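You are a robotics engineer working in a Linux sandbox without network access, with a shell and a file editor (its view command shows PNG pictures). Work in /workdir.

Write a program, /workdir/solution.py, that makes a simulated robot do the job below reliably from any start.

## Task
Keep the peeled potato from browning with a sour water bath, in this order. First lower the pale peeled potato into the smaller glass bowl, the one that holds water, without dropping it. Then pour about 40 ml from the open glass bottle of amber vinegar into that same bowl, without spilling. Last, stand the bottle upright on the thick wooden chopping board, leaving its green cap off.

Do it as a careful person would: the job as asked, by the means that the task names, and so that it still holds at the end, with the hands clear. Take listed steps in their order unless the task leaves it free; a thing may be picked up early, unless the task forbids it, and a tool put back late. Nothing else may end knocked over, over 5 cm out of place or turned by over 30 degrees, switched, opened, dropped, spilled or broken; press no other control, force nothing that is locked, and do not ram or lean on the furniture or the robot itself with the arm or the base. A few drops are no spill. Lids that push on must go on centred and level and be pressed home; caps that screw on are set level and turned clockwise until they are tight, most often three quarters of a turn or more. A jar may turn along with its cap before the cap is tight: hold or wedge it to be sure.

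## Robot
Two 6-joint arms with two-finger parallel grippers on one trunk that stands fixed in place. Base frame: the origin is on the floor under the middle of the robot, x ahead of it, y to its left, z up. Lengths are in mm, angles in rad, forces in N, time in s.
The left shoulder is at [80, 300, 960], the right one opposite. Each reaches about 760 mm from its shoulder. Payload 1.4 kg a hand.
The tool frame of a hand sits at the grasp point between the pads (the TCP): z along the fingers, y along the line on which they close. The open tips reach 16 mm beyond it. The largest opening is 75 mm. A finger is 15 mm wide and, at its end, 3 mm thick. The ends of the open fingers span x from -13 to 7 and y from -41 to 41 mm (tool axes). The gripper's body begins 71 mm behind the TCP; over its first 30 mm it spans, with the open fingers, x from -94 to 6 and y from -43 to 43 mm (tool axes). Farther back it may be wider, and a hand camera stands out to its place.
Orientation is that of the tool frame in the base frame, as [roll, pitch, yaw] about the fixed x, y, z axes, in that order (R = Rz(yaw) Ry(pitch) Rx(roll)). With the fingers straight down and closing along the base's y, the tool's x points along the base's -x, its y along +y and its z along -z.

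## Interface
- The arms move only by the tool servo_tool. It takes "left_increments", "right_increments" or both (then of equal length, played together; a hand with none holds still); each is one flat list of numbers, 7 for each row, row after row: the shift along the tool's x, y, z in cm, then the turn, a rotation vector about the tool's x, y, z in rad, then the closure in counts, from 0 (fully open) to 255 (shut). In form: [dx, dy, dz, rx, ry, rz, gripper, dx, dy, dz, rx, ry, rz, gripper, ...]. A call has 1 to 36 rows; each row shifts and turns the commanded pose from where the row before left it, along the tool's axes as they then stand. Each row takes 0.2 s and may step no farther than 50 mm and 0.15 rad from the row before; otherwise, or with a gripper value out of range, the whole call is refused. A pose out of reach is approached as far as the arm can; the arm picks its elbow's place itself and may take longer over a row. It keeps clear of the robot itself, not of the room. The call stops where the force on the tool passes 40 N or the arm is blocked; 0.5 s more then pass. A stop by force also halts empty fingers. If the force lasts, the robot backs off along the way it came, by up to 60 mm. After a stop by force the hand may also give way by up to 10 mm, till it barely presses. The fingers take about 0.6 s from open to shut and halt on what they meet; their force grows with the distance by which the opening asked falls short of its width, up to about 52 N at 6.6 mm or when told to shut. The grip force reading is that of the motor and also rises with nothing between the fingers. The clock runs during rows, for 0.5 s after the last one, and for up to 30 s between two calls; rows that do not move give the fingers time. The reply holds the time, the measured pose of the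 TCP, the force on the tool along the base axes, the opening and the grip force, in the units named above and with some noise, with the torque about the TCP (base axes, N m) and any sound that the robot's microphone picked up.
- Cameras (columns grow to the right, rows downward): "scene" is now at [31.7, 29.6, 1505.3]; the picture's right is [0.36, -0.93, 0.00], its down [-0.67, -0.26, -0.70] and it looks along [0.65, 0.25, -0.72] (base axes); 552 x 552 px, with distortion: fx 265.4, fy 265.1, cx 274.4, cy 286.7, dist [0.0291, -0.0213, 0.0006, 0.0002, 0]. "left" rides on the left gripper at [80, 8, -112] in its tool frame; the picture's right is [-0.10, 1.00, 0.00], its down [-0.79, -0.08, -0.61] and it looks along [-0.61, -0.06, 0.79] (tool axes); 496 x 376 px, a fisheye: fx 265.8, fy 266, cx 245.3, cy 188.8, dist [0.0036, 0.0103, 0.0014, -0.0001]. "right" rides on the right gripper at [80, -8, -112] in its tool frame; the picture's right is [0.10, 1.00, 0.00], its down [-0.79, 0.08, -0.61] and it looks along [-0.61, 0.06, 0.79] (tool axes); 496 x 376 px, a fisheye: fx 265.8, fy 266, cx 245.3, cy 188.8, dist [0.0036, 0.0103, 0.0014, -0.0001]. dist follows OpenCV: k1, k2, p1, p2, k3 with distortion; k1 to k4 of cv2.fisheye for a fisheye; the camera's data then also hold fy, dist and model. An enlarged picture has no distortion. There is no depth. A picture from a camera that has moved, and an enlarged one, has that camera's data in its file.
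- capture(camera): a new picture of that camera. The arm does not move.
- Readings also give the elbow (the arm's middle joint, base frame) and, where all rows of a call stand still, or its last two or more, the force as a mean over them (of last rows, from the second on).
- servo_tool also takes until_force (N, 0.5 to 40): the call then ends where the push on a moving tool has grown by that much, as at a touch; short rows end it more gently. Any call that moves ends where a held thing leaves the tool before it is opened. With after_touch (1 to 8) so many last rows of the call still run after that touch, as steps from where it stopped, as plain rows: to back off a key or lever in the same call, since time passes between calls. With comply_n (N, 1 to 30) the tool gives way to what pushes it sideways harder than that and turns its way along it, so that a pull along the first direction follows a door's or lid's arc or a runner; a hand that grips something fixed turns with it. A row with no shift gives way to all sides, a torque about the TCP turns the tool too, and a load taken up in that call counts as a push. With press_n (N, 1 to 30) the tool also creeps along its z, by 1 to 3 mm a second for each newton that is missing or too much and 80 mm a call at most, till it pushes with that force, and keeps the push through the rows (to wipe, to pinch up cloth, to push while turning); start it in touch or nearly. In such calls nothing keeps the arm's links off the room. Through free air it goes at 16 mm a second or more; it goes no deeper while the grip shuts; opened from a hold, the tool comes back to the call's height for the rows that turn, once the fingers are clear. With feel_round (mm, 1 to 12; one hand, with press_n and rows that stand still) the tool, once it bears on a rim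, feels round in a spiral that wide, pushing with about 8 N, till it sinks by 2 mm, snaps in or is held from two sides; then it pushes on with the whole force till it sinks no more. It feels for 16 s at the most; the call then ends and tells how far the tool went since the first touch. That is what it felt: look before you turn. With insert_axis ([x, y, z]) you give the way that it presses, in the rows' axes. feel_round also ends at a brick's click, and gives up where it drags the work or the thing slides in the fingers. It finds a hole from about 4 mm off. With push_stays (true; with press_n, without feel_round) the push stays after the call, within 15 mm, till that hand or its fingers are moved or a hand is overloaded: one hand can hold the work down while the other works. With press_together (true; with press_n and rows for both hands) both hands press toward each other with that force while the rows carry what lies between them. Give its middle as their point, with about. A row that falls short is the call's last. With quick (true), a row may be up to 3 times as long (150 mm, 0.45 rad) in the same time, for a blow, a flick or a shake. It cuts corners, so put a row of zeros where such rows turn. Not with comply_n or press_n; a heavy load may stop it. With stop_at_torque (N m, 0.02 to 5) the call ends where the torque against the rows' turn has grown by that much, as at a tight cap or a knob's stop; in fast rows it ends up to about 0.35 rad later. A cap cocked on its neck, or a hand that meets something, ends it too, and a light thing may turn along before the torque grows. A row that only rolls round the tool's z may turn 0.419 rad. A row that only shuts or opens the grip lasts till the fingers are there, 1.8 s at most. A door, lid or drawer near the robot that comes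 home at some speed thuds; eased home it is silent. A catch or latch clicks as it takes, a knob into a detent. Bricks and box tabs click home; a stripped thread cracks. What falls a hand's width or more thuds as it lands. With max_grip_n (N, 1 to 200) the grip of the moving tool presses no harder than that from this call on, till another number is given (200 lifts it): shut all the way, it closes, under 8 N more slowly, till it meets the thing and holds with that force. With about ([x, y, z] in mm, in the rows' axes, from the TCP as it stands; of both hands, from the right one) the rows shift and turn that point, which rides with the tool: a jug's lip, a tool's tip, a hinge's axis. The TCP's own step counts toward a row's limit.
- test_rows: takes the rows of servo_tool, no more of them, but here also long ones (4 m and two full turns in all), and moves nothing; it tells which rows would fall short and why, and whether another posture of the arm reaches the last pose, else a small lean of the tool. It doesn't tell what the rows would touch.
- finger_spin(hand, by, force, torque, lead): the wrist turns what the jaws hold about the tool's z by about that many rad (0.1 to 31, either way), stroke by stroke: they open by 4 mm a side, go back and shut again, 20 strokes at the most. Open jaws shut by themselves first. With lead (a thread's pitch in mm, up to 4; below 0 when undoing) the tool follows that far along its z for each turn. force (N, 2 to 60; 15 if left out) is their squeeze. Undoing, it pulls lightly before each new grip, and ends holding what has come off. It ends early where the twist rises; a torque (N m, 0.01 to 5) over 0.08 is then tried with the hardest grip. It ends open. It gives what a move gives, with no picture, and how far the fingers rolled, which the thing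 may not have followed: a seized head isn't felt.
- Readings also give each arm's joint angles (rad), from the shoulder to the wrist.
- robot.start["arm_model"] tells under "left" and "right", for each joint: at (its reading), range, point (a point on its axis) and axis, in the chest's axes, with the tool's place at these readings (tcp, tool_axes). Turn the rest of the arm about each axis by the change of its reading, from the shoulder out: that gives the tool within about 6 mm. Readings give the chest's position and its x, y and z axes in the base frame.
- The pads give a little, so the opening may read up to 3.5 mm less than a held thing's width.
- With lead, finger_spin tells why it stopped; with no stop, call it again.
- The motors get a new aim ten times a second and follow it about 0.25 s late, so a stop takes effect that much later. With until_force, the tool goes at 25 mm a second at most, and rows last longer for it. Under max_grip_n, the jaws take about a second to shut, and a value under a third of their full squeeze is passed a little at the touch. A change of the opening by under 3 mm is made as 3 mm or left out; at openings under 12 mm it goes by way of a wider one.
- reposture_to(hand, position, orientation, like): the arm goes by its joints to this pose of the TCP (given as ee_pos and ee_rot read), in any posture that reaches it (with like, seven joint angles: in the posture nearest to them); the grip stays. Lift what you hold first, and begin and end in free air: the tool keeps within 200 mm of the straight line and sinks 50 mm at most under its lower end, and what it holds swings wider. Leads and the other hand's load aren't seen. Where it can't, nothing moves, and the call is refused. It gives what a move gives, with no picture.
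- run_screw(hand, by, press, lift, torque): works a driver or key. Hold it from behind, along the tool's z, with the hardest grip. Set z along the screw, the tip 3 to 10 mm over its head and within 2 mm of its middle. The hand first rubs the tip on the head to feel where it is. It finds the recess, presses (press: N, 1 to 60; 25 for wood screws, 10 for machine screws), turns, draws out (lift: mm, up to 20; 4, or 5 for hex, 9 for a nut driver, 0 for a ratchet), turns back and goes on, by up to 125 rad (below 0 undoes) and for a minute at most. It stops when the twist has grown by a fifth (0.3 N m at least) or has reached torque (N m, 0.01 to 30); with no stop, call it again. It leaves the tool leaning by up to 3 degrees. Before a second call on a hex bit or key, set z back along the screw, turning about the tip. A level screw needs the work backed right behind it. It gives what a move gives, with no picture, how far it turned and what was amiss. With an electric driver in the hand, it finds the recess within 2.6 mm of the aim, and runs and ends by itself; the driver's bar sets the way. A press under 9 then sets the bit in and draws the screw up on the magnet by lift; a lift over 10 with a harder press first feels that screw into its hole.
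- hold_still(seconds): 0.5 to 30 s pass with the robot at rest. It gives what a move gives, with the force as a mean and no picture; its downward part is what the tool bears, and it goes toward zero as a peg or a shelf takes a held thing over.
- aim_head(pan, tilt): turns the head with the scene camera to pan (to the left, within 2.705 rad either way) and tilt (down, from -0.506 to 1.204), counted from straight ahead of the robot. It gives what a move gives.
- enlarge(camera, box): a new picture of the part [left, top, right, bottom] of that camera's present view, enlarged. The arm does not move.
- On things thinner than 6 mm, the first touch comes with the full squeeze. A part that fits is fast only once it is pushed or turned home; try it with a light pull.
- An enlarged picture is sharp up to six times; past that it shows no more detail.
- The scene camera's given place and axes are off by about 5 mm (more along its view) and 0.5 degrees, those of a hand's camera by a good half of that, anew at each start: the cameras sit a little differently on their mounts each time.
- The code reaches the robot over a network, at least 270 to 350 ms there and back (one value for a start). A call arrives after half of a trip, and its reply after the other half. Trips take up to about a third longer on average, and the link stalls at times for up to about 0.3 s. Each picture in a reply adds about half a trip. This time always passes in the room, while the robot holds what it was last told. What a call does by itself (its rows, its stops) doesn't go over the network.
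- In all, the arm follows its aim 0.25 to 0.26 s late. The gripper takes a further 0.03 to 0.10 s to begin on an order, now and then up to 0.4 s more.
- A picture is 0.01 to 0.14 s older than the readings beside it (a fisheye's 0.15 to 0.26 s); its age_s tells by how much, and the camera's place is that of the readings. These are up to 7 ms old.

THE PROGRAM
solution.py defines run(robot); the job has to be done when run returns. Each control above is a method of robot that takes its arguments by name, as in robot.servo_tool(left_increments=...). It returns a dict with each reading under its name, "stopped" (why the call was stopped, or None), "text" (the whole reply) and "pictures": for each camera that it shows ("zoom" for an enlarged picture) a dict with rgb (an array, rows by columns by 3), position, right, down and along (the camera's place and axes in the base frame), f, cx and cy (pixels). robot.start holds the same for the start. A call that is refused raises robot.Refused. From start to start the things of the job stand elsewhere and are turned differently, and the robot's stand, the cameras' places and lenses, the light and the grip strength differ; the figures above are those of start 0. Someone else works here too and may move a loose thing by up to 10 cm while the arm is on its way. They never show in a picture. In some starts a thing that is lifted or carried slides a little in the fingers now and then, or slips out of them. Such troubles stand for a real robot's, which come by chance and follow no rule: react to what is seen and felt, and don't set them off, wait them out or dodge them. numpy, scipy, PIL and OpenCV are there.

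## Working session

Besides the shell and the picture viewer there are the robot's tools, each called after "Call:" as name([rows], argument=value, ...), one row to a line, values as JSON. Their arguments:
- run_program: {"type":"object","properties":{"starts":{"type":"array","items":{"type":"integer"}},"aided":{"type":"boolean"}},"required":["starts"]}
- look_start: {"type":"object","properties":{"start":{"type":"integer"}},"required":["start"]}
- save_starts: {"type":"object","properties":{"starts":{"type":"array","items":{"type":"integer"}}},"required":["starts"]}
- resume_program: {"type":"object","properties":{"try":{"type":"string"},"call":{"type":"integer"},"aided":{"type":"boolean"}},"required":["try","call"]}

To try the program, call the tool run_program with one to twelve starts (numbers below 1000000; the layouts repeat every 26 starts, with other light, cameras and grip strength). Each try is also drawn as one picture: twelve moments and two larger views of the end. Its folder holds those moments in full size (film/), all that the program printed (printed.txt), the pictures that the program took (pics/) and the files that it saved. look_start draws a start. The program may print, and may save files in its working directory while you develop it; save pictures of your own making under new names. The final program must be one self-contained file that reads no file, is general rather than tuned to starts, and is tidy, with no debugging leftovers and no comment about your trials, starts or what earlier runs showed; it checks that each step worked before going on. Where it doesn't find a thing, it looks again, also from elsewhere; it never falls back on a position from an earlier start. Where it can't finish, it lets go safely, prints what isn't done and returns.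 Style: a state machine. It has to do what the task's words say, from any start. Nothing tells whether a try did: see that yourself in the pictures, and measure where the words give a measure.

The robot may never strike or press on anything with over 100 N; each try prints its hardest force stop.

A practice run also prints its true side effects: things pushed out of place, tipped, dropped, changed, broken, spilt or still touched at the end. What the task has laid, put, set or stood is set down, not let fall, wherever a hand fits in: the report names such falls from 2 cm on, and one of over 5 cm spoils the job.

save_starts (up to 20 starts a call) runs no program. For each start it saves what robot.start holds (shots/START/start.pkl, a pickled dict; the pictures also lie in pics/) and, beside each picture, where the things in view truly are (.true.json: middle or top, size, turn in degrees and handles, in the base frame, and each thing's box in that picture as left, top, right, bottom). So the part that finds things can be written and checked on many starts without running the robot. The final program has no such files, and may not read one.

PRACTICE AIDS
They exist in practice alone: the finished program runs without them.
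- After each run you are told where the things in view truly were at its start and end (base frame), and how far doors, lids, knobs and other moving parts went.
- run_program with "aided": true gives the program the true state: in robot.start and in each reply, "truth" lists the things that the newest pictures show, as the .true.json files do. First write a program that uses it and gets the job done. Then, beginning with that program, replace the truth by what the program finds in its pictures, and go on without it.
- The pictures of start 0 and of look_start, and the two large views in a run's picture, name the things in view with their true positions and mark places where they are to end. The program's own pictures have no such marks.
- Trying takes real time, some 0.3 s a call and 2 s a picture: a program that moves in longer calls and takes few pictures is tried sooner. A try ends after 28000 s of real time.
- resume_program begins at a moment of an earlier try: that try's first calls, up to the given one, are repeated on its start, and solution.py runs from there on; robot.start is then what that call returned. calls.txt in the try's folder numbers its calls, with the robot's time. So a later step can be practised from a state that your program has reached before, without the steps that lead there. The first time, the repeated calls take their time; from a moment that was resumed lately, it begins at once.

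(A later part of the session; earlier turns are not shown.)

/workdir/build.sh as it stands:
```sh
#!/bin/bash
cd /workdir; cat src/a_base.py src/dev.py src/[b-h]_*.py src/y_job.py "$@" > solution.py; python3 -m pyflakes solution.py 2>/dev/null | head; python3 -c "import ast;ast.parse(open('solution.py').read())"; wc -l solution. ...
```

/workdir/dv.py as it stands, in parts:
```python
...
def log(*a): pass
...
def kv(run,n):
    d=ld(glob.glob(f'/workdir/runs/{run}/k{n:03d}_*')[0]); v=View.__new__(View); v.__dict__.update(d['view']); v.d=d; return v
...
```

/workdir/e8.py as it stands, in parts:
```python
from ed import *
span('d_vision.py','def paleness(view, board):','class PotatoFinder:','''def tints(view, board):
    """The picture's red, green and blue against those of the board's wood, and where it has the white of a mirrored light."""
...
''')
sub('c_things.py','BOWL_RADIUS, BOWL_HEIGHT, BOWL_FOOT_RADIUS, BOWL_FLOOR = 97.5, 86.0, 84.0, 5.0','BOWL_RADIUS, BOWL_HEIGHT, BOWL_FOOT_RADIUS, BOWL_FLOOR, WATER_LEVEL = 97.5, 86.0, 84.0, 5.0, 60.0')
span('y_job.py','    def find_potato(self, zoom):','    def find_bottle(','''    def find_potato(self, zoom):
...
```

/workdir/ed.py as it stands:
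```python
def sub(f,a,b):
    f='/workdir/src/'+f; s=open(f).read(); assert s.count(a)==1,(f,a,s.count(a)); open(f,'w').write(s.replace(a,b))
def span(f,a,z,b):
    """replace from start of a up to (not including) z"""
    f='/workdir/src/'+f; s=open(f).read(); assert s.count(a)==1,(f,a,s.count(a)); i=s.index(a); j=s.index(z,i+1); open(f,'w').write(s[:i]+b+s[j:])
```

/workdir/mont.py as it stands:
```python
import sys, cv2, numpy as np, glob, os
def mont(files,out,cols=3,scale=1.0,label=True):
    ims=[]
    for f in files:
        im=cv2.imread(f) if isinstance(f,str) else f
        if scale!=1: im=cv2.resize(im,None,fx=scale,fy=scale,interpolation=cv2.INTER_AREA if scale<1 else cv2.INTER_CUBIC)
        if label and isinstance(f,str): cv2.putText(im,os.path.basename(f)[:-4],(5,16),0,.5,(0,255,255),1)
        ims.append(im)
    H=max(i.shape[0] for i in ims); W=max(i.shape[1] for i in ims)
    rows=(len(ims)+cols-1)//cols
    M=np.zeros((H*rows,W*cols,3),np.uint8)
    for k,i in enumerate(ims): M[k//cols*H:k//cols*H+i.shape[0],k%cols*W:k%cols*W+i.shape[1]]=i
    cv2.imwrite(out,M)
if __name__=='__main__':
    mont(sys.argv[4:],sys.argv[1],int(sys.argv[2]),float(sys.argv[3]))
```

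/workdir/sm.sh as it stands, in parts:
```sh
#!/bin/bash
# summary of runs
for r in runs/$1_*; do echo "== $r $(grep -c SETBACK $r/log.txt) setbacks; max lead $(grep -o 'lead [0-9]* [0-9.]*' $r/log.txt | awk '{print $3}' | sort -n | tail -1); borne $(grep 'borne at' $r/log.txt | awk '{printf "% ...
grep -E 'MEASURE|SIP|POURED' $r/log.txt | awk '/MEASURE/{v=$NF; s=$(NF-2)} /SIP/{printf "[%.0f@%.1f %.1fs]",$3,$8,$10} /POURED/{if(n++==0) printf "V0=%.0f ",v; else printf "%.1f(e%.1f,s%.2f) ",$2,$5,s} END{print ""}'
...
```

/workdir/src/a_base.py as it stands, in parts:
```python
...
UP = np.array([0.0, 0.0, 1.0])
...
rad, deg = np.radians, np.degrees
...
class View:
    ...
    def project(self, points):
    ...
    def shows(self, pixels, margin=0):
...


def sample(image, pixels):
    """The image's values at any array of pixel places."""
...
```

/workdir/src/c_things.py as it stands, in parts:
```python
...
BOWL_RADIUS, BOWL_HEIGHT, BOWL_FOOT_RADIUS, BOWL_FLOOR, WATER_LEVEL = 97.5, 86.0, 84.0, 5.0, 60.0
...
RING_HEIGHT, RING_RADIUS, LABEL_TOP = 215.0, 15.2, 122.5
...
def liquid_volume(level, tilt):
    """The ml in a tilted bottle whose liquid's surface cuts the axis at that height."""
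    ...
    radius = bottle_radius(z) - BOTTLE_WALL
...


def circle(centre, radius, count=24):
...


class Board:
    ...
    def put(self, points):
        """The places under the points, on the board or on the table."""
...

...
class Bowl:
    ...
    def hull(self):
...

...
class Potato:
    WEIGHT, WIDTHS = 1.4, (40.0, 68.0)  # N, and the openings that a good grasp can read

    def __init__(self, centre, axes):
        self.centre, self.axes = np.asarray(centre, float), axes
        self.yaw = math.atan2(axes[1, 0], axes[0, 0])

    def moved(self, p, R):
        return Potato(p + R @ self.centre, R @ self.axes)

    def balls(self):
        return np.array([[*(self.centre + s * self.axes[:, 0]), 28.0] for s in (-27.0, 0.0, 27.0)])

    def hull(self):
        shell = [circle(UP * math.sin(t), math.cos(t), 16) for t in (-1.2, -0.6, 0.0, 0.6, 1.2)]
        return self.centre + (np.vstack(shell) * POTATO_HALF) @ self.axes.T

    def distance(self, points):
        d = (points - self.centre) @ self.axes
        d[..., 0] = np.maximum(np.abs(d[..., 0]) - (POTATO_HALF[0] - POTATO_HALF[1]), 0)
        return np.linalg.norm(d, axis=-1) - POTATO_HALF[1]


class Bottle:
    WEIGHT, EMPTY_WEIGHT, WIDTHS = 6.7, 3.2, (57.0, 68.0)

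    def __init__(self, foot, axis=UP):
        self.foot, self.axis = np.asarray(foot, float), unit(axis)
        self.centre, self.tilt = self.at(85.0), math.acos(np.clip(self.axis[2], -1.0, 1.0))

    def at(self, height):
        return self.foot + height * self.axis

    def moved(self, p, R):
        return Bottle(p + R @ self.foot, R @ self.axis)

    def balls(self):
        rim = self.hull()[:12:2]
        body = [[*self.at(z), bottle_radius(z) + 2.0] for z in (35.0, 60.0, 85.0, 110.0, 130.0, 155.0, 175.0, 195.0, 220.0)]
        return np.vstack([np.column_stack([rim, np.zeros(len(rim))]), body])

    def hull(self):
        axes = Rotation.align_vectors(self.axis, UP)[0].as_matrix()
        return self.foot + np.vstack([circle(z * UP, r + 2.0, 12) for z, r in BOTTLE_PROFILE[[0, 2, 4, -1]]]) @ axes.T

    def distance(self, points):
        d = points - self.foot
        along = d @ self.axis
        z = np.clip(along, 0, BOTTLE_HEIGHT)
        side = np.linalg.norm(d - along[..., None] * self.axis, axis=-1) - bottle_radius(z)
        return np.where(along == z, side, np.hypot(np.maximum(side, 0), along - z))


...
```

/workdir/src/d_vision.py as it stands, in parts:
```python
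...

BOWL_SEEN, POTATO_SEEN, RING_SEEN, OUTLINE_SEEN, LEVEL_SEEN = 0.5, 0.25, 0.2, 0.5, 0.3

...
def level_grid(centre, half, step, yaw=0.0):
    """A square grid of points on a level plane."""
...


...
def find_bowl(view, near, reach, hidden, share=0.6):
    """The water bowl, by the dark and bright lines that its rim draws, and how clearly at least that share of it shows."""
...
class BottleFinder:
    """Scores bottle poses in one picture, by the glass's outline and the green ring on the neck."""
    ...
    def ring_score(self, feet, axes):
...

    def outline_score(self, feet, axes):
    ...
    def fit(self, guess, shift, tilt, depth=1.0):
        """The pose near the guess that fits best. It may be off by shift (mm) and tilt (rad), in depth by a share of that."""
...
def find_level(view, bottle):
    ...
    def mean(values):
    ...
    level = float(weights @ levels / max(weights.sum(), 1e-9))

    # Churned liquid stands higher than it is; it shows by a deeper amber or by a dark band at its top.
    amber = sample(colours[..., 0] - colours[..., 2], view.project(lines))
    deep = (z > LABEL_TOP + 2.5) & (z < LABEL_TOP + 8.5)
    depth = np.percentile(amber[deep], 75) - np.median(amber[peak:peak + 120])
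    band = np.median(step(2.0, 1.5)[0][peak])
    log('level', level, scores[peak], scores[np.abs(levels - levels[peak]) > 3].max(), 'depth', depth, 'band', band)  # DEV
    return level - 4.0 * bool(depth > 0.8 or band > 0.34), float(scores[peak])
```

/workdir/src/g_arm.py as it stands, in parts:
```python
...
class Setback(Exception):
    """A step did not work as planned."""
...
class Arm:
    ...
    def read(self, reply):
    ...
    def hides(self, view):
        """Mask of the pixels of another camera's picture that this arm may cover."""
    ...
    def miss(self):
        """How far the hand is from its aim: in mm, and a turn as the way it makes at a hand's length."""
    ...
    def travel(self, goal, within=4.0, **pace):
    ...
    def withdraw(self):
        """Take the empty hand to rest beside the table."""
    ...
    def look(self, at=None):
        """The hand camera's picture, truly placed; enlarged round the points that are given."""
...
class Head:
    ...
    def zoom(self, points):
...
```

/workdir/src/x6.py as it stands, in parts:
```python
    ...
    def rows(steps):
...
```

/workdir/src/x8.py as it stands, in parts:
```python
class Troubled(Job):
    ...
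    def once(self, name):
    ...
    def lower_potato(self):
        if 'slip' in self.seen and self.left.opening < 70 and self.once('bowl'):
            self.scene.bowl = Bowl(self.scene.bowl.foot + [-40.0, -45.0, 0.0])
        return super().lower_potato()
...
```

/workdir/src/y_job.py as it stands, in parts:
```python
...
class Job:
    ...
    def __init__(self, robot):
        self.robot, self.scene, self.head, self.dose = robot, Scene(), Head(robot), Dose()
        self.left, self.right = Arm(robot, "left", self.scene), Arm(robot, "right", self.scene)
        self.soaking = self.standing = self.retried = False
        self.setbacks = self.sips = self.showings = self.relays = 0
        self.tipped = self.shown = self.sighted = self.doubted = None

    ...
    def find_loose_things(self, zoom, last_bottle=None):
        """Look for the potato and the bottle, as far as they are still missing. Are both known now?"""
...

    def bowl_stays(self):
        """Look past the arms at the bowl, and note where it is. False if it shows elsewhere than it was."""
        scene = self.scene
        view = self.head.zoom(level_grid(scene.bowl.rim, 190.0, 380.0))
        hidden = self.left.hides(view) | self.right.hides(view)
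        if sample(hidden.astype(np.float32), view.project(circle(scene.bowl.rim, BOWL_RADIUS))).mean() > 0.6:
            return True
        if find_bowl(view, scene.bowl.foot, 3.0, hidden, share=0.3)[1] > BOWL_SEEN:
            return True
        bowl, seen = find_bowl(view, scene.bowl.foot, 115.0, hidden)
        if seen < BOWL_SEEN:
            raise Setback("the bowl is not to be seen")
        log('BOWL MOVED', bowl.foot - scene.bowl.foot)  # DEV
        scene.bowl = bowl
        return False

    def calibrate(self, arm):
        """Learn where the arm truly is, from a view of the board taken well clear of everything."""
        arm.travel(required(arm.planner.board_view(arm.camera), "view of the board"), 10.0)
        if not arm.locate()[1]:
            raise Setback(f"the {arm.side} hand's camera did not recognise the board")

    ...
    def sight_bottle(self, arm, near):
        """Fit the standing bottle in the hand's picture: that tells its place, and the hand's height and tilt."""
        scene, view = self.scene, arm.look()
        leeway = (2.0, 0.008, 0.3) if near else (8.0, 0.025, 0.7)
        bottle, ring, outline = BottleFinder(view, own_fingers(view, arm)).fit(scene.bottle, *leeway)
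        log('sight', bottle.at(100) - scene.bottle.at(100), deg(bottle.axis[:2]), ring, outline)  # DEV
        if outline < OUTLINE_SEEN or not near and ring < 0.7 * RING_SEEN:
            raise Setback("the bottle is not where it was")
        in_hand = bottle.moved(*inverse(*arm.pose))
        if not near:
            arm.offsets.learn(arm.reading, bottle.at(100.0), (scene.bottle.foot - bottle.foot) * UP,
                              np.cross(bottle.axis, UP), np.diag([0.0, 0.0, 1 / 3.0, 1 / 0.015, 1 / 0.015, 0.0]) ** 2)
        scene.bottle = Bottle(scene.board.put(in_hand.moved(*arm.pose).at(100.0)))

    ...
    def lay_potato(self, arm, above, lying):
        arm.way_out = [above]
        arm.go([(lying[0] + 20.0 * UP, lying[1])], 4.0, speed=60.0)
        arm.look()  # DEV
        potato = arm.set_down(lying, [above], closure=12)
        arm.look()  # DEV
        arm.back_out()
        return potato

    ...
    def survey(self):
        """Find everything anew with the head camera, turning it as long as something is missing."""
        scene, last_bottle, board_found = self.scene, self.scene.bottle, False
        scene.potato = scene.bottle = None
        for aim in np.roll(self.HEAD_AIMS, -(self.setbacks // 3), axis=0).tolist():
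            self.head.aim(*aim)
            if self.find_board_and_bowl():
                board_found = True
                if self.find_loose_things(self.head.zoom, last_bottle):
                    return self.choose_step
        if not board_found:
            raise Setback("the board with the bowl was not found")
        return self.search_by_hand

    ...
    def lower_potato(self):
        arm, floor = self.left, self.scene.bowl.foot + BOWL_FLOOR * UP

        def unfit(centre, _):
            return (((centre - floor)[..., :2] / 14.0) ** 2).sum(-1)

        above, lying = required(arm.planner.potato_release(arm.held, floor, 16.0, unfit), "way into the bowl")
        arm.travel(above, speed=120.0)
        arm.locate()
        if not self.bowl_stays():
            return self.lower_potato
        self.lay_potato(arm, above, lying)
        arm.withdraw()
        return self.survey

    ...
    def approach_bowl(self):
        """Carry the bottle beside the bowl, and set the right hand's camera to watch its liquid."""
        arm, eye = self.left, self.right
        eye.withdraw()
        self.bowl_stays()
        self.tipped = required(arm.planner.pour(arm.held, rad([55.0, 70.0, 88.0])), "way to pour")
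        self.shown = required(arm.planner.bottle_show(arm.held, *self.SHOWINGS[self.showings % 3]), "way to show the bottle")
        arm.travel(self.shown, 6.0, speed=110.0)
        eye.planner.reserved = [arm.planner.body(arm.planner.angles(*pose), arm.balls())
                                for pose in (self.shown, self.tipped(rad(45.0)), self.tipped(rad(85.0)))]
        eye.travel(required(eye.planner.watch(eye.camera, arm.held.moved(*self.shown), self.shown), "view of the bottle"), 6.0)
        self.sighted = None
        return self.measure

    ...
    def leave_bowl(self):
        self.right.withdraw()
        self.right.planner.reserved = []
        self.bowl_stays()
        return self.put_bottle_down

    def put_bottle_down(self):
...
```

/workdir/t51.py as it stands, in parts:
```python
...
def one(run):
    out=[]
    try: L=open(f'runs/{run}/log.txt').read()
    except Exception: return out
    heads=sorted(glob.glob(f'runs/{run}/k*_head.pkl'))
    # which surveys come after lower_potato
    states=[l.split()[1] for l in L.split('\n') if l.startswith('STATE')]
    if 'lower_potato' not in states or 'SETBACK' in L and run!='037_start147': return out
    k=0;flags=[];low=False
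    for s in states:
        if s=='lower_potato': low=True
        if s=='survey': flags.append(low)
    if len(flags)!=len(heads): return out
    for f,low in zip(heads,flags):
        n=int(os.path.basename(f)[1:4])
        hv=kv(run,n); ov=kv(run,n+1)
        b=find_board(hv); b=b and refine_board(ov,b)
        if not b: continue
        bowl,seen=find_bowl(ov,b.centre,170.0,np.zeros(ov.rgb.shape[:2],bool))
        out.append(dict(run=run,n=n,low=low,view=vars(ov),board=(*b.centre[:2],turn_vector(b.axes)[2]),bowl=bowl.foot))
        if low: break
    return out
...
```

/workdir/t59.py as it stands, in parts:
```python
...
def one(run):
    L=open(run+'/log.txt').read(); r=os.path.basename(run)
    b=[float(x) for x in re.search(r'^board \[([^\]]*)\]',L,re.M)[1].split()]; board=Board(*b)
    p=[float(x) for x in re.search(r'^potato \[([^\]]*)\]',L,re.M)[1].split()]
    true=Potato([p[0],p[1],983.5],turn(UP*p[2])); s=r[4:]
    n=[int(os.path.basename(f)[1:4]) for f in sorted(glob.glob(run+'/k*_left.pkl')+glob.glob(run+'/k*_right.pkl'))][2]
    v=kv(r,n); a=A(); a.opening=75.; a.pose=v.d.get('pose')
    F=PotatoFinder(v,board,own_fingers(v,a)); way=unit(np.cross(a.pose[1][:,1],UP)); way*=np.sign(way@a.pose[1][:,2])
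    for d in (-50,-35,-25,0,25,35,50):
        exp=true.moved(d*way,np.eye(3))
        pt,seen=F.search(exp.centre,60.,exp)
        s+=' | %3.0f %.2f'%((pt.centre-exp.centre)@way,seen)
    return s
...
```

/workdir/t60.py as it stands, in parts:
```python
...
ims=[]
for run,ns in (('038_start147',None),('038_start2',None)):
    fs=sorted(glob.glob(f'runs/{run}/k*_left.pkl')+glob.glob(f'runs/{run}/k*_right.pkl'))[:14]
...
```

View /workdir/dbg/m.png

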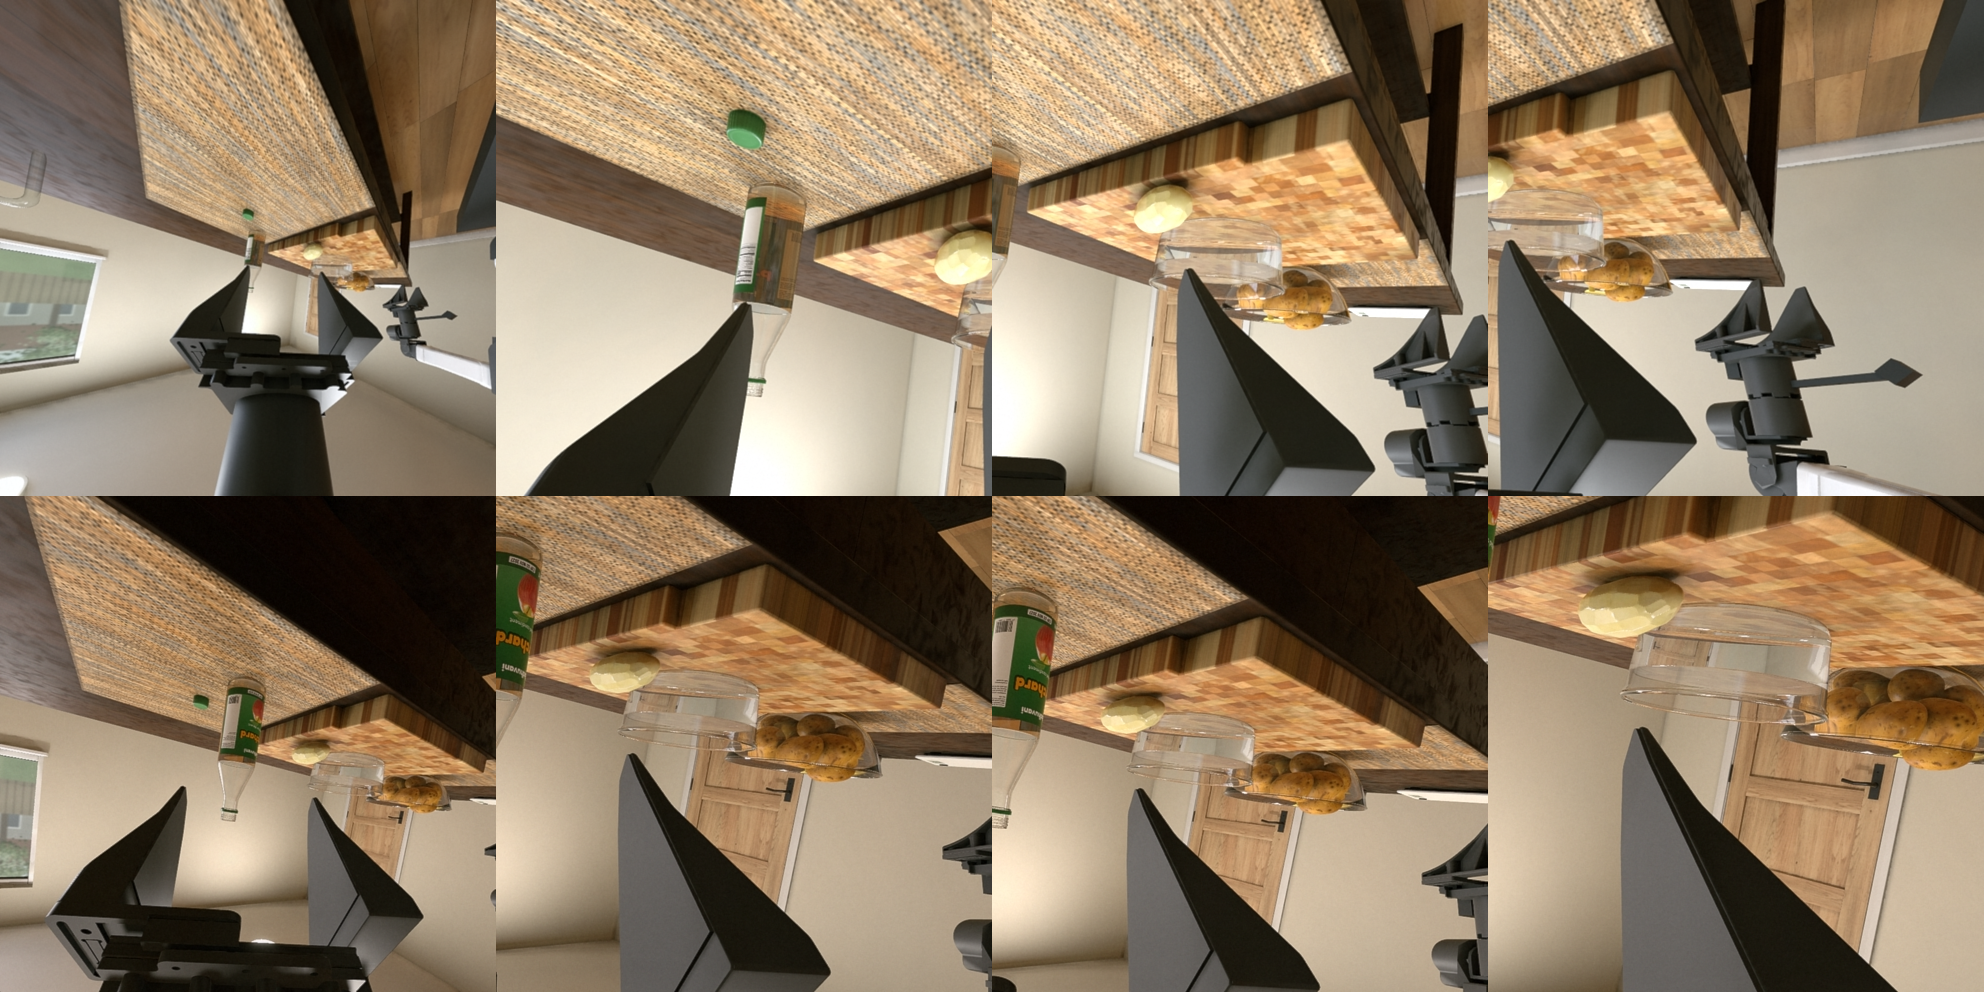

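```bash
cd /workdir && cat > t61.py <<'E'
from dv import *
import re
def search(self, feet, rises, top, lee):
    feet = (feet + np.multiply.outer(rises, UP)[:, None]).reshape(-1, 3)
    ring = np.concatenate([self.ring_score(part, UP + 0 * part) for part in np.array_split(feet, len(feet) // 5000 + 1)])
    feet = feet[np.argsort(-ring)[:top]]
    start = feet[(0.5*self.ring_score(feet, UP + 0 * feet) + self.outline_score(feet, UP + 0 * feet)).argmax()]
    return self.fit(Bottle(start), *lee)
for run,true in (('038_start147',(692,-28)),('038_start2',(526,-140)),('038_start7',(657,-97))):
    L=open(f'runs/{run}/log.txt').read()
    board=Board(*[float(x) for x in re.search(r'^board \[([^\]]*)\]',L,re.M)[1].split()])
    place=board.centre-340*board.axes[:,1]
    fs=sorted(glob.glob(f'runs/{run}/k*_*.pkl'))
    cand=[14,19]+[int(os.path.basename(f)[1:4]) for f in fs if 'zoom' in f and int(os.path.basename(f)[1:4])>22][2:5]
    for n in cand:
        v=kv(run,n); s=f'{run} {n} z{v.origin[2]:.0f} f{v.focal[0]:.0f}'
        F=BottleFinder(v)
        for rises,top,lee,step in (([0.],60,(2.,.01),2.),([-8.,-4,0,4,8],1500,(3.,.012),3.),([-6.,0,6],1000,(3.,.012),2.5)):
            t=time.time(); b,r,o=search(F,board.put(level_grid(place,260.,step).reshape(-1,3)),np.array(rises),top,lee)
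            s+=' | %s z%.0f %.2f %.2f %.1fs'%((b.at(120)[:2]-true).round(),b.foot[2],r,o,time.time()-t)
        print(s)
E
python3 t61.py
```

```text
038_start147 14 z1114 f152 | [-348.  160.] z962 0.02 0.36 0.8s | [ 100. -112.] z919 -0.00 0.47 1.1s | [  85. -102.] z915 0.01 0.47 1.0s
038_start147 19 z1153 f134 | [-89. -45.] z921 0.02 0.51 0.7s | [-9. -8.] z916 0.02 0.69 1.1s | [22. 10.] z917 0.02 0.68 1.0s
038_start147 26 z1509 f632 | [-346.  231.] z959 0.05 0.30 0.7s | [93. 70.] z924 0.02 0.36 1.1s | [101.  83.] z921 0.04 0.33 1.0s
038_start147 27 z1509 f624 | [1. 1.] z920 0.75 0.63 0.7s | [2. 1.] z920 0.75 0.63 1.1s | [1. 1.] z920 0.74 0.63 1.0s
038_start147 28 z1509 f1647 | [0. 1.] z921 0.86 0.70 0.7s | [-4.  1.] z924 0.86 0.70 1.1s | [0. 1.] z921 0.86 0.70 0.8s
038_start2 14 z1149 f314 | [-89. 144.] z919 0.21 0.40 0.5s | [ 9. -7.] z913 0.28 0.65 0.8s | [-1.  6.] z914 0.28 0.66 0.7s
038_start2 19 z1114 f243 | [-80. 194.] z959 0.02 0.38 0.5s | [284. 140.] z912 0.13 0.42 0.8s | [312. 153.] z913 0.13 0.41 0.8s
038_start2 26 z1510 f699 | [-110.  185.] z961 0.01 0.51 0.6s | [-14. 119.] z926 0.00 0.60 0.9s | [-114.  185.] z969 0.01 0.55 0.8s
038_start2 27 z1510 f662 | [0. 5.] z920 0.63 0.73 0.5s | [8. 3.] z914 0.63 0.73 0.8s | [2. 5.] z919 0.63 0.74 0.9s
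038_start2 28 z1510 f1688 | [-1.  5.] z920 0.88 0.71 0.6s | [9. 3.] z913 0.90 0.70 1.0s | [2. 5.] z918 0.89 0.72 0.9s
038_start7 14 z1149 f301 | [156. -99.] z924 0.03 0.46 0.6s | [40.  5.] z925 0.06 0.49 0.9s | [27. 17.] z927 0.05 0.48 0.9s
038_start7 19 z1107 f236 | [15. 13.] z921 0.09 0.70 0.6s | [12. 12.] z921 0.09 0.70 1.0s | [16. 14.] z921 0.09 0.70 0.8s
038_start7 26 z1510 f698 | [-327.  207.] z921 0.01 0.40 0.6s | [-322.  150.] z926 0.00 0.49 1.0s | [-319.  151.] z921 0.00 0.49 0.8s
038_start7 27 z1510 f743 | [-1.  3.] z921 0.77 0.67 0.6s | [-13.   6.] z929 0.76 0.65 0.9s | [-2.  3.] z921 0.76 0.68 0.8s
038_start7 28 z1510 f1594 | [-2.  3.] z922 0.90 0.69 0.5s | [4. 3.] z917 0.91 0.66 0.9s | [-3.  3.] z922 0.91 0.70 0.8s
```

```bash
cd /workdir && sed -i 's/for rises,top,lee,step in .*/for rises,top,lee,step in (([0.],1000,(2.,.01),2.),([0.],4000,(2.,.01),2.),([-3.,0,3],3000,(2.,.01),2.)):/' t61.py && python3 t61.py | grep -v ' 26 '
```

```text
038_start147 14 z1114 f152 | [-318.   95.] z957 0.01 0.42 0.7s | [-174.   97.] z963 0.00 0.51 0.8s | [  99. -111.] z920 -0.00 0.48 1.3s
038_start147 19 z1153 f134 | [-32. -21.] z922 0.01 0.65 0.6s | [-18. -13.] z919 0.02 0.68 0.8s | [-12.  -9.] z917 0.02 0.68 1.3s
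038_start147 27 z1509 f624 | [1. 1.] z920 0.75 0.63 0.6s | [1. 1.] z920 0.75 0.63 0.8s | [-4.  1.] z924 0.74 0.63 1.3s
038_start147 28 z1509 f1647 | [0. 1.] z921 0.86 0.70 0.7s | [0. 1.] z921 0.86 0.70 0.8s | [-3.  1.] z924 0.86 0.70 1.3s
038_start2 14 z1149 f314 | [-76. 125.] z919 0.21 0.45 0.6s | [-73. 122.] z918 0.21 0.47 0.8s | [-72. 119.] z918 0.21 0.47 1.3s
038_start2 19 z1114 f243 | [ 26. 288.] z958 -0.00 0.47 0.6s | [-120.  119.] z922 0.00 0.47 0.8s | [-118.  125.] z925 0.01 0.49 1.3s
038_start2 27 z1510 f662 | [0. 5.] z920 0.63 0.73 0.6s | [0. 5.] z920 0.63 0.73 0.8s | [4. 4.] z917 0.63 0.74 1.2s
038_start2 28 z1510 f1688 | [-1.  5.] z920 0.88 0.71 0.7s | [-1.  5.] z920 0.88 0.71 0.9s | [-1.  5.] z920 0.88 0.71 1.3s
038_start7 14 z1149 f301 | [117. -67.] z922 0.04 0.47 0.6s | [ 46. -34.] z921 0.02 0.64 0.8s | [40.  5.] z925 0.06 0.49 1.2s
038_start7 19 z1107 f236 | [15. 13.] z921 0.09 0.70 0.6s | [15. 13.] z921 0.09 0.70 0.9s | [15. 13.] z921 0.09 0.70 1.3s
038_start7 27 z1510 f743 | [-1.  3.] z921 0.77 0.67 0.7s | [-1.  3.] z921 0.77 0.67 0.9s | [3. 3.] z918 0.77 0.67 1.5s
038_start7 28 z1510 f1594 | [-2.  3.] z922 0.90 0.69 0.8s | [-2.  3.] z922 0.90 0.69 0.8s | [2. 3.] z918 0.92 0.66 1.2s
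```

```bash
cd /workdir && cat > e10.py <<'E'
from ed import *
sub('d_vision.py','BOWL_SEEN, POTATO_SEEN, RING_SEEN, OUTLINE_SEEN, LEVEL_SEEN = 0.5,','BOWL_SEEN, POTATO_SEEN, RING_SEEN, OUTLINE_SEEN, LEVEL_SEEN = 0.68,')
span('d_vision.py','''        ring = np.concatenate([self.ring_score(part''','''        return self.fit(Bottle(start)''','''        rises = np.repeat([0.0, -6.0, 6.0], len(feet))
        feet = np.tile(feet, (3, 1)) + rises[:, None] * UP
        ring = np.concatenate([self.ring_score(part, UP + 0 * part) for part in np.array_split(feet, len(feet) // 5000 + 1)])
        likely = np.argsort(-ring)[:1500]
        scores = 0.5 * ring[likely] + self.outline_score(feet[likely], UP + 0 * feet[likely]) - 0.008 * np.abs(rises[likely])
        start = feet[likely[scores.argmax()]]
''')
sub('c_things.py','1.4, (40.0, 68.0)','1.4, (45.0, 68.0)')
sub('c_things.py','6.7, 3.2, (57.0, 68.0)','6.7, 3.2, (60.5, 68.0)')
span('y_job.py','    def bowl_stays(self):','    def calibrate(','''    def bowl_view(self):
        """The head camera's picture of the bowl's surroundings, and what the arms may hide of it."""
        view = self.head.zoom(level_grid(self.scene.bowl.rim, 190.0, 380.0))
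        return view, self.left.hides(view) | self.right.hides(view)

    def bowl_stays(self):
        """Look past the arms: false if enough of the bowl's place is in view, and the bowl is not there."""
        bowl, (view, hidden) = self.scene.bowl, self.bowl_view()
        if sample(hidden.astype(np.float32), view.project(circle(bowl.rim, BOWL_RADIUS))).mean() > 0.6:
            return True
        return find_bowl(view, bowl.foot, 3.0, hidden, share=0.3)[1] > BOWL_SEEN

    def find_bowl_anew(self):
        view, hidden = self.bowl_view()
        bowl, seen = find_bowl(view, self.scene.bowl.foot, 115.0, hidden)
        if seen < BOWL_SEEN:
            raise Setback("the bowl is not to be seen")
        log('BOWL MOVED', bowl.foot - self.scene.bowl.foot)  # DEV
        self.scene.bowl = bowl

    def check_bottle_stays(self):
        """The head camera tells a shift along the hand's line of sight, which the hand's own camera can miss."""
        if self.overseen is None:
            return
        view = self.head.zoom(self.overseen.hull())
        neck = view.project(self.overseen.at(RING_HEIGHT)[None])
        in_sight = view.shows(neck, 8)[0] and not sample((self.left.hides(view) | self.right.hides(view)).astype(np.float32), neck)[0]
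        log('overseen', in_sight, BottleFinder(view).fit(self.overseen, 2.0, 0.01)[1:])  # DEV
        if in_sight and BottleFinder(view).fit(self.overseen, 2.0, 0.01)[1] < 2.0 * RING_SEEN:
            raise Setback("the bottle is not where it was")

''')
sub('y_job.py','self.tipped = self.shown = self.sighted = self.doubted = None','self.tipped = self.shown = self.sighted = self.doubted = self.overseen = None')
sub('y_job.py','''        scene, view = self.scene, arm.look()
        leeway''','''        self.check_bottle_stays()
        scene, view = self.scene, arm.look()
        leeway''')
sub('y_job.py','''        arm.look()  # DEV
        self.retried = False
''','''        arm.look()  # DEV
        self.check_bottle_stays()
        self.retried = False
''')
sub('y_job.py','''                if self.find_loose_things(self.head.zoom, last_bottle):
                    return self.choose_step
''','''                all_found = self.find_loose_things(self.head.zoom, last_bottle)
                self.overseen = scene.bottle
                if all_found:
                    return self.choose_step
''')
sub('y_job.py','''        if not self.bowl_stays():
            return self.lower_potato
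''','''        if not self.bowl_stays():
            arm.travel(arm.rest, 20.0, speed=120.0)
            self.find_bowl_anew()
            return self.lower_potato
''')
sub('y_job.py','''        eye.withdraw()
        self.bowl_stays()
''','''        eye.withdraw()
        if not self.bowl_stays():
            self.find_bowl_anew()
''')
sub('y_job.py','''        self.right.planner.reserved = []
        self.bowl_stays()
''','''        self.right.planner.reserved = []
        if not self.bowl_stays():
            self.find_bowl_anew()
''')
E
python3 e10.py; ./build.sh; cat > t62.py <<'E'
from dv import *
import re
for run in sorted(glob.glob('runs/03[678]_*')):
    L=open(run+'/log.txt').read(); rows=[]
    for m in re.finditer(r'^level (\S+) (\S+) \S+ depth (\S+) band (\S+)\nMEASURE.*tilt (\S+) level',L,re.M):
        lev,s,d,b,t=map(float,m.groups()); rows.append((lev,liquid_volume(lev,rad(t)),d,b,s))
    if not rows: continue
    v0=rows[0][1]
    if any(d>0.8 or b>0.34 for _,_,d,b,_ in rows):
        print(run[5:],' '.join(('%.1f'%(v0-v) if not(d>0.8 or b>0.34) else '[%.1f d%.1f b%.2f]'%(v0-v,d,b)) for lev,v,d,b,s in rows))
E
python3 t62.py
```

```text
1856 solution.py
036_start105 0.0 1.6 2.1 -0.2 4.2 27.5 [22.9 d1.3 b0.27] [24.2 d1.3 b0.25] 41.1
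036_start109 0.0 -0.1 [-7.3 d1.3 b0.30] -0.1 0.6 [7.6 d1.3 b0.30] 24.2 38.0
036_start112 0.0 [-9.9 d1.5 b0.31] -1.3 [-9.8 d1.5 b0.31] -0.9 8.1 24.0 31.4 [37.1 d1.5 b0.30]
036_start115 0.0 0.3 -0.3 -0.8 1.7 14.1 27.6 34.4 [31.8 d1.4 b0.28]
036_start117 0.0 0.2 -0.0 0.2 [-0.8 d1.4 b0.29] [21.2 d1.4 b0.29] 40.1
037_start130 0.0 -8.6 -1.6 -1.9 -1.6 16.0 32.2 [25.8 d1.2 b0.24]
037_start134 0.0 [-7.1 d1.4 b0.31] 0.8 [-5.6 d1.4 b0.28] [12.8 d1.4 b0.30] 31.6 31.5 34.3 40.6
037_start145 0.0 -0.2 [-7.2 d1.4 b0.27] 0.5 16.1 31.1 32.3 34.9 37.5
037_start147 0.0 [-7.8 d1.4 b0.33] -0.6 -2.8 [25.4 d1.4 b0.28] 32.3 35.8 39.8
037_start150 0.0 0.6 1.7 1.1 22.6 27.3 [42.0 d1.4 b0.30]
037_start153 0.0 -0.1 0.2 11.7 25.7 [28.0 d1.4 b0.28]
037_start155 0.0 [-8.6 d0.6 b0.35] 0.7 [-6.2 d1.2 b0.30] 12.9 31.2 39.3
038_start147 0.0 [-7.9 d1.4 b0.30] -0.3 0.2 1.6 [13.6 d1.4 b0.31] 27.4 [33.8 d1.4 b0.30]
038_start2 0.0 -0.6 -0.4 -0.7 -0.6 15.6 [24.7 d1.4 b0.27] 31.0 33.8 40.3
```

```bash
cd /workdir && python3 - <<'E'
from ed import *
sub('d_vision.py','level - 4.0 * bool','level - 2.7 * bool')
sub('x8.py',"if 'slip' in self.seen and self.left.opening < 70 and self.once('bowl'):","if 'slip' in self.seen and self.left.opening < 70 and self.left.opening > 45 and self.once('bowl'):")
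E
./build.sh src/x8.py
```

```text
1900 solution.py
```

Call:
run_program(starts=[7,2,147], aided=true)

```text
start 7: the program ran to its end; ended at 666 s after 352 calls; force stops 0; side effects: none; picture: runs/039_start7/film.png
truly, at the start (base frame, mm): peeled potato middle [434.0, 141.0, 983.0], turned -84.0 degrees; glass water bowl middle [590.0, 218.0, 1003.0], turned 90.0 degrees; vinegar bottle middle [652.0, -89.0, 1038.0], turned -59.0 degrees; chopping board middle [590.0, 228.0, 940.0], turned 90.0 degrees; woven placemat middle [609.0, -202.0, 921.0], its own corners [[849.0, -398.0, 921.0], [849.0, -8.0, 921.0], [369.0, -9.0, 921.0], [370.0, -395.0, 921.0]], 100% lying open; lid middle [649.0, -180.0, 929.0], turned 90.0 degrees; potato middle [575.0, 607.0, 997.0], turned 33.0 degrees; potato middle [602.0, 555.0, 1008.0], turned -175.0 degrees; potato middle [577.0, 670.0, 976.0], turned 84.0 degrees; saucepan lid middle [492.0, -652.0, 1035.0], turned -70.0 degrees; saucepan middle [520.0, -730.0, 969.0], turned -70.0 degrees; woven placemat middle [609.0, 664.0, 921.0], its own corners [[849.0, 469.0, 921.0], [849.0, 859.0, 921.0], [369.0, 859.0, 921.0], [369.0, 469.0, 921.0]], 100% lying open; large glass bowl middle [642.0, 634.0, 979.0], turned 90.0 degrees
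truly, at the end (base frame, mm): glass water bowl middle [590.0, 218.0, 1003.0], turned 90.0 degrees; vinegar bottle middle [448.0, 353.0, 1076.0], turned -26.0 degrees; chopping board middle [590.0, 228.0, 940.0], turned 90.0 degrees; saucepan lid middle [492.0, -652.0, 1035.0], turned -70.0 degrees; saucepan middle [520.0, -730.0, 969.0], turned -70.0 degrees; potato middle [575.0, 607.0, 997.0], turned 33.0 degrees; potato middle [602.0, 555.0, 1008.0], turned -175.0 degrees; potato middle [577.0, 670.0, 976.0], turned 84.0 degrees; woven placemat middle [609.0, 664.0, 921.0], its own corners [[849.0, 469.0, 921.0], [849.0, 859.0, 921.0], [369.0, 859.0, 921.0], [369.0, 469.0, 921.0]], 100% lying open; large glass bowl middle [642.0, 634.0, 979.0], turned 90.0 degrees; potato middle [675.0, 566.0, 992.0], turned 46.0 degrees; potato middle [653.0, 656.0, 1003.0], turned -178.0 degrees; potato middle [622.0, 723.0, 1022.0], turned -175.0 degrees; potato middle [648.0, 706.0, 976.0], turned -172.0 degrees
Setback: the potato is not where it was
Setback: the left hand lost its hold
Setback: the bottle is not where it was
Setback: the bottle is not where it was
Setback: the bottle is not where it was
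Done (40 ml poured).

start 2: the program ran to its end; ended at 422 s after 194 calls; force stops 0; side effects: none; picture: runs/039_start2/film.png
truly, at the start (base frame, mm): peeled potato middle [572.0, 62.0, 983.0], turned 0.0 degrees; glass water bowl middle [590.0, 218.0, 1003.0], turned 90.0 degrees; vinegar bottle middle [526.0, -140.0, 1038.0], turned -116.0 degrees; chopping board middle [590.0, 228.0, 940.0], turned 90.0 degrees; woven placemat middle [609.0, -202.0, 921.0], its own corners [[849.0, -398.0, 921.0], [849.0, -7.0, 921.0], [369.0, -8.0, 921.0], [372.0, -396.0, 921.0]], 100% lying open; lid middle [650.0, -180.0, 929.0], turned 90.0 degrees; potato middle [575.0, 607.0, 997.0], turned 33.0 degrees; potato middle [602.0, 555.0, 1008.0], turned -175.0 degrees; potato middle [577.0, 670.0, 976.0], turned 84.0 degrees; saucepan lid middle [492.0, -652.0, 1035.0], turned -70.0 degrees; saucepan middle [520.0, -730.0, 969.0], turned -70.0 degrees; woven placemat middle [609.0, 664.0, 921.0], its own corners [[849.0, 469.0, 921.0], [849.0, 859.0, 921.0], [369.0, 859.0, 921.0], [369.0, 469.0, 921.0]], 100% lying open; large glass bowl middle [642.0, 634.0, 979.0], turned 90.0 degrees
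truly, at the end (base frame, mm): glass water bowl middle [590.0, 218.0, 1003.0], turned 90.0 degrees; vinegar bottle middle [445.0, 364.0, 1076.0], turned -72.0 degrees; chopping board middle [591.0, 228.0, 940.0], turned 90.0 degrees; saucepan lid middle [492.0, -652.0, 1035.0], turned -70.0 degrees; saucepan middle [520.0, -730.0, 969.0], turned -70.0 degrees; potato middle [575.0, 607.0, 997.0], turned 33.0 degrees; potato middle [602.0, 555.0, 1008.0], turned -175.0 degrees; potato middle [577.0, 670.0, 976.0], turned 84.0 degrees; woven placemat middle [609.0, 664.0, 921.0], its own corners [[849.0, 469.0, 921.0], [849.0, 859.0, 921.0], [369.0, 859.0, 921.0], [369.0, 469.0, 921.0]], 100% lying open; large glass bowl middle [642.0, 634.0, 979.0], turned 90.0 degrees; potato middle [675.0, 566.0, 992.0], turned 46.0 degrees; potato middle [653.0, 656.0, 1003.0], turned -178.0 degrees; potato middle [622.0, 723.0, 1022.0], turned -175.0 degrees
Setback: the potato is not where it was
Setback: the left hand lost its hold
Setback: the bottle is not where it was
Done (38 ml poured).

start 147: the program ran to its end; ended at 496 s after 243 calls; force stops 0; side effects: none; picture: runs/039_start147/film.png
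truly, at the start (base frame, mm): peeled potato middle [522.0, 93.0, 983.0], turned -150.0 degrees; glass water bowl middle [540.0, 268.0, 1003.0], turned 90.0 degrees; vinegar bottle middle [697.0, -38.0, 1038.0], turned 73.0 degrees; chopping board middle [540.0, 278.0, 940.0], turned 90.0 degrees; saucepan lid middle [442.0, -602.0, 1035.0], turned -70.0 degrees; saucepan middle [470.0, -680.0, 969.0], turned -70.0 degrees; potato middle [552.0, 605.0, 1008.0], turned -175.0 degrees; potato middle [525.0, 657.0, 997.0], turned 33.0 degrees
truly, at the end (base frame, mm): glass water bowl middle [540.0, 268.0, 1003.0], turned 90.0 degrees; vinegar bottle middle [398.0, 414.0, 1076.0], turned 152.0 degrees; chopping board middle [540.0, 278.0, 940.0], turned 90.0 degrees; saucepan lid middle [442.0, -602.0, 1035.0], turned -70.0 degrees; saucepan middle [470.0, -680.0, 969.0], turned -70.0 degrees; potato middle [552.0, 605.0, 1008.0], turned -175.0 degrees; potato middle [525.0, 657.0, 997.0], turned 33.0 degrees; potato middle [527.0, 720.0, 976.0], turned 84.0 degrees; potato middle [625.0, 616.0, 992.0], turned 46.0 degrees; large glass bowl middle [592.0, 684.0, 979.0], turned 90.0 degrees; woven placemat middle [559.0, 714.0, 921.0], its own corners [[799.0, 519.0, 921.0], [799.0, 909.0, 921.0], [319.0, 909.0, 921.0], [319.0, 519.0, 921.0]], 100% lying open; potato middle [603.0, 706.0, 1003.0], turned -178.0 degrees; potato middle [572.0, 773.0, 1022.0], turned -175.0 degrees; potato middle [598.0, 756.0, 976.0], turned -172.0 degrees; potato middle [639.0, 689.0, 954.0], turned 95.0 degrees
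Setback: the bottle was not found
Setback: the potato is not where it was
Setback: the left hand lost its hold
Setback: the bottle is not where it was
Setback: the bottle is not where it was
Done (37 ml poured).
```

```bash
cd /workdir && ./sm.sh 039; for s in 7 2 147; do echo == $s; grep -E '^(overseen|sight|FAKE|SETBACK|STATE (relay|pick|search)|yellow)' runs/039_start$s/log.txt | cut -c1-90; done; awk '/STATE search_by_hand/{f=1} f; /STATE (recover|choose)/{if(f) exit}' runs/039_start147/log.txt | grep ^bottle
```

```text
== runs/039_start147 5 setbacks; max lead 0.18; borne 1 0 -2 ; grips 51.3 53.1 63.2 63.5 
V0=356 [20@78.1 4.9s]-0.5(e2.1,s0.78) [20@79.7 6.1s]-0.0(e0.7,s0.78) -0.0(e0.7,s0.78) [20@81.2 6.2s]5.6(e-0.4,s0.81) [20@82.6 4.9s]29.7(e-0.1,s0.86) [6@82.3 4.8s]35.8(e-0.1,s0.87) [4@82.0 8.6s]36.2(e-0.1,s0.86) [4@82.7 2.4s]36.5(e-0.2,s0.87) 
BOWL MOVED [40.8 44.8  0. ]
BOWL MOVED [-43.7  40.3   0. ]
== runs/039_start2 3 setbacks; max lead 0.17; borne -1 -8 ; grips 52.8 52.5 64.0 
V0=358 [20@78.2 3.8s]0.2(e2.1,s0.75) [20@79.7 6.3s]1.5(e0.7,s0.76) 1.5(e0.7,s0.74) [20@81.0 6.5s]1.7(e-0.8,s0.75) [20@82.5 6.4s]9.2(e-1.6,s0.81) [18@83.8 5.1s]26.3(e-1.7,s0.85) [8@84.0 3.7s]33.9(e-1.8,s0.86) [6@83.9 7.6s]38.1(e-1.8,s0.86) 
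BOWL MOVED [40.4 44.3  0. ]
BOWL MOVED [-44.5  39.9   0. ]
== runs/039_start7 5 setbacks; max lead 0.18; borne -0 -2 -4 ; grips 52.5 52.8 61.9 64.0 
V0=356 [20@77.7 8.6s]0.1(e2.5,s0.80) [20@79.5 4.8s]0.8(e0.9,s0.81) 0.8(e0.9,s0.80) [20@81.0 4.8s]1.0(e-0.7,s0.80) [20@82.7 4.9s]0.6(e-2.4,s0.81) [20@84.6 3.6s]13.5(e-2.9,s0.84) [16@85.5 3.7s]32.0(e-2.8,s0.89) [6@85.3 2.4s]33.9(e-2.9,s0.85) [6@85.8 2.4s]40.5(e-2.9,s0.86) 
BOWL MOVED [40.  46.8  0. ]
BOWL MOVED [-44.2  41.4   0. ]
== 7
STATE search_by_hand
FAKE hand
yellow 0.0
STATE pick_potato
FAKE potato
SETBACK the potato is not where it was
yellow 0.0
STATE pick_potato
FAKE slip
SETBACK the left hand lost its hold
yellow 0.0
STATE pick_potato
FAKE bowl
yellow 0.175
STATE relay_bottle
FAKE bottleright
overseen True (0.9107808470726013, 0.691650927066803)
sight [  6.1 -17.5   5.6] [-0.5  2.5] 0.0 0.374
SETBACK the bottle is not where it was
STATE relay_bottle
overseen True (0.9274599552154541, 0.6750767230987549)
sight [12.6  7.5 13.2] [-1.   0.6] 0.537 0.727
overseen True (0.92899489402771, 0.587804913520813)
sight [-2.2  5.4  4.1] [ 0.1 -0.2] 0.0 0.654
overseen False (0.9071922898292542, 0.4984198212623596)
STATE pick_bottle
FAKE bottleleft
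overseen True (0.8416842818260193, 0.4603286385536194)
sight [ 6.9 -9.  -5.5] [1.5 0.8] 0.237 0.535
overseen True (0.8559876084327698, 0.45443758368492126)
sight [ 3.6  2.3 -0.3] [0.6 0.5] 0.0 0.447
SETBACK the bottle is not where it was
STATE search_by_hand
STATE pick_bottle
sight [1.5 6.4 1.6] [-1.1 -1. ] -0.002 0.565
SETBACK the bottle is not where it was
STATE pick_bottle
overseen True (0.8229688405990601, 0.4353300929069519)
sight [ 1.5 -1.5 12.4] [3.4 2.2] 0.31 0.702
overseen True (0.8418916463851929, 0.45604217052459717)
sight [-0.5 -0.4  0.9] [1.2 0.9] 0.0 0.633
overseen True (0.84487384557724, 0.4204865097999573)
FAKE bowl2
== 2
STATE search_by_hand
FAKE hand
yellow 0.0
STATE pick_potato
FAKE potato
SETBACK the potato is not where it was
yellow 0.0
STATE pick_potato
FAKE slip
SETBACK the left hand lost its hold
yellow 0.0
STATE pick_potato
FAKE bowl
yellow 0.155
STATE pick_bottle
FAKE bottleleft
overseen True (0.8699905872344971, 0.71620774269104)
sight [ -6.9 -13.2 -14. ] [0.1 0.5] 0.188 0.482
SETBACK the bottle is not where it was
STATE pick_bottle
overseen True (0.9005502462387085, 0.6152729988098145)
sight [ 2.2 -5.6  8.6] [1.4 0.3] 0.383 0.635
overseen True (0.9064458608627319, 0.4649725556373596)
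sight [0.3 0.6 3.1] [0.  0.1] 0.0 0.611
overseen False (0.11338384449481964, 0.5227606296539307)
FAKE bowl2
== 147
STATE search_by_hand
FAKE hand
yellow 0.0
SETBACK the bottle was not found
yellow 0.0
STATE pick_potato
FAKE potato
SETBACK the potato is not where it was
yellow 0.0
STATE pick_potato
FAKE slip
SETBACK the left hand lost its hold
yellow 0.0
STATE pick_potato
FAKE bowl
yellow 0.104
STATE relay_bottle
FAKE bottleright
overseen True (0.8628025650978088, 0.711161196231842)
sight [ -9.3  21.2 -10.3] [ 0.1 -0.3] 0.017 0.4
SETBACK the bottle is not where it was
STATE relay_bottle
overseen True (0.8620700836181641, 0.5892884135246277)
sight [11.5 -4.7 -0.1] [0.5 0.8] 0.413 0.692
overseen True (0.8619095087051392, 0.5427677035331726)
sight [-1.1  1.3 -0.6] [ 0. -0.] 0.0 0.519
overseen True (0.865146815776825, 0.506048321723938)
STATE pick_bottle
FAKE bottleleft
overseen True (0.8647202849388123, 0.7121946215629578)
sight [  1.9 -11.1 -10.8] [1.6 0.5] 0.231 0.488
SETBACK the bottle is not where it was
STATE pick_bottle
overseen True (0.8612192273139954, 0.7112717628479004)
sight [-4.7 -5.   5.9] [-0.8  0.6] 0.363 0.664
overseen True (0.8580818176269531, 0.5551036596298218)
sight [ 0.7 -0.4  1.8] [-0.1 -0. ] 0.0 0.618
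overseen True (0.8595203757286072, 0.43822935223579407)
FAKE bowl2
bottle [343.6 180.2 960.3] 0.634 0.058 0.383
bottle [343.4 180.3 960.3] 0.501 0.055 0.386
bottle [292.5 130.3 929.6] 0.797 0.055 0.545
bottle [307.  385.2 920.4] 0.726 0.061 0.476
```

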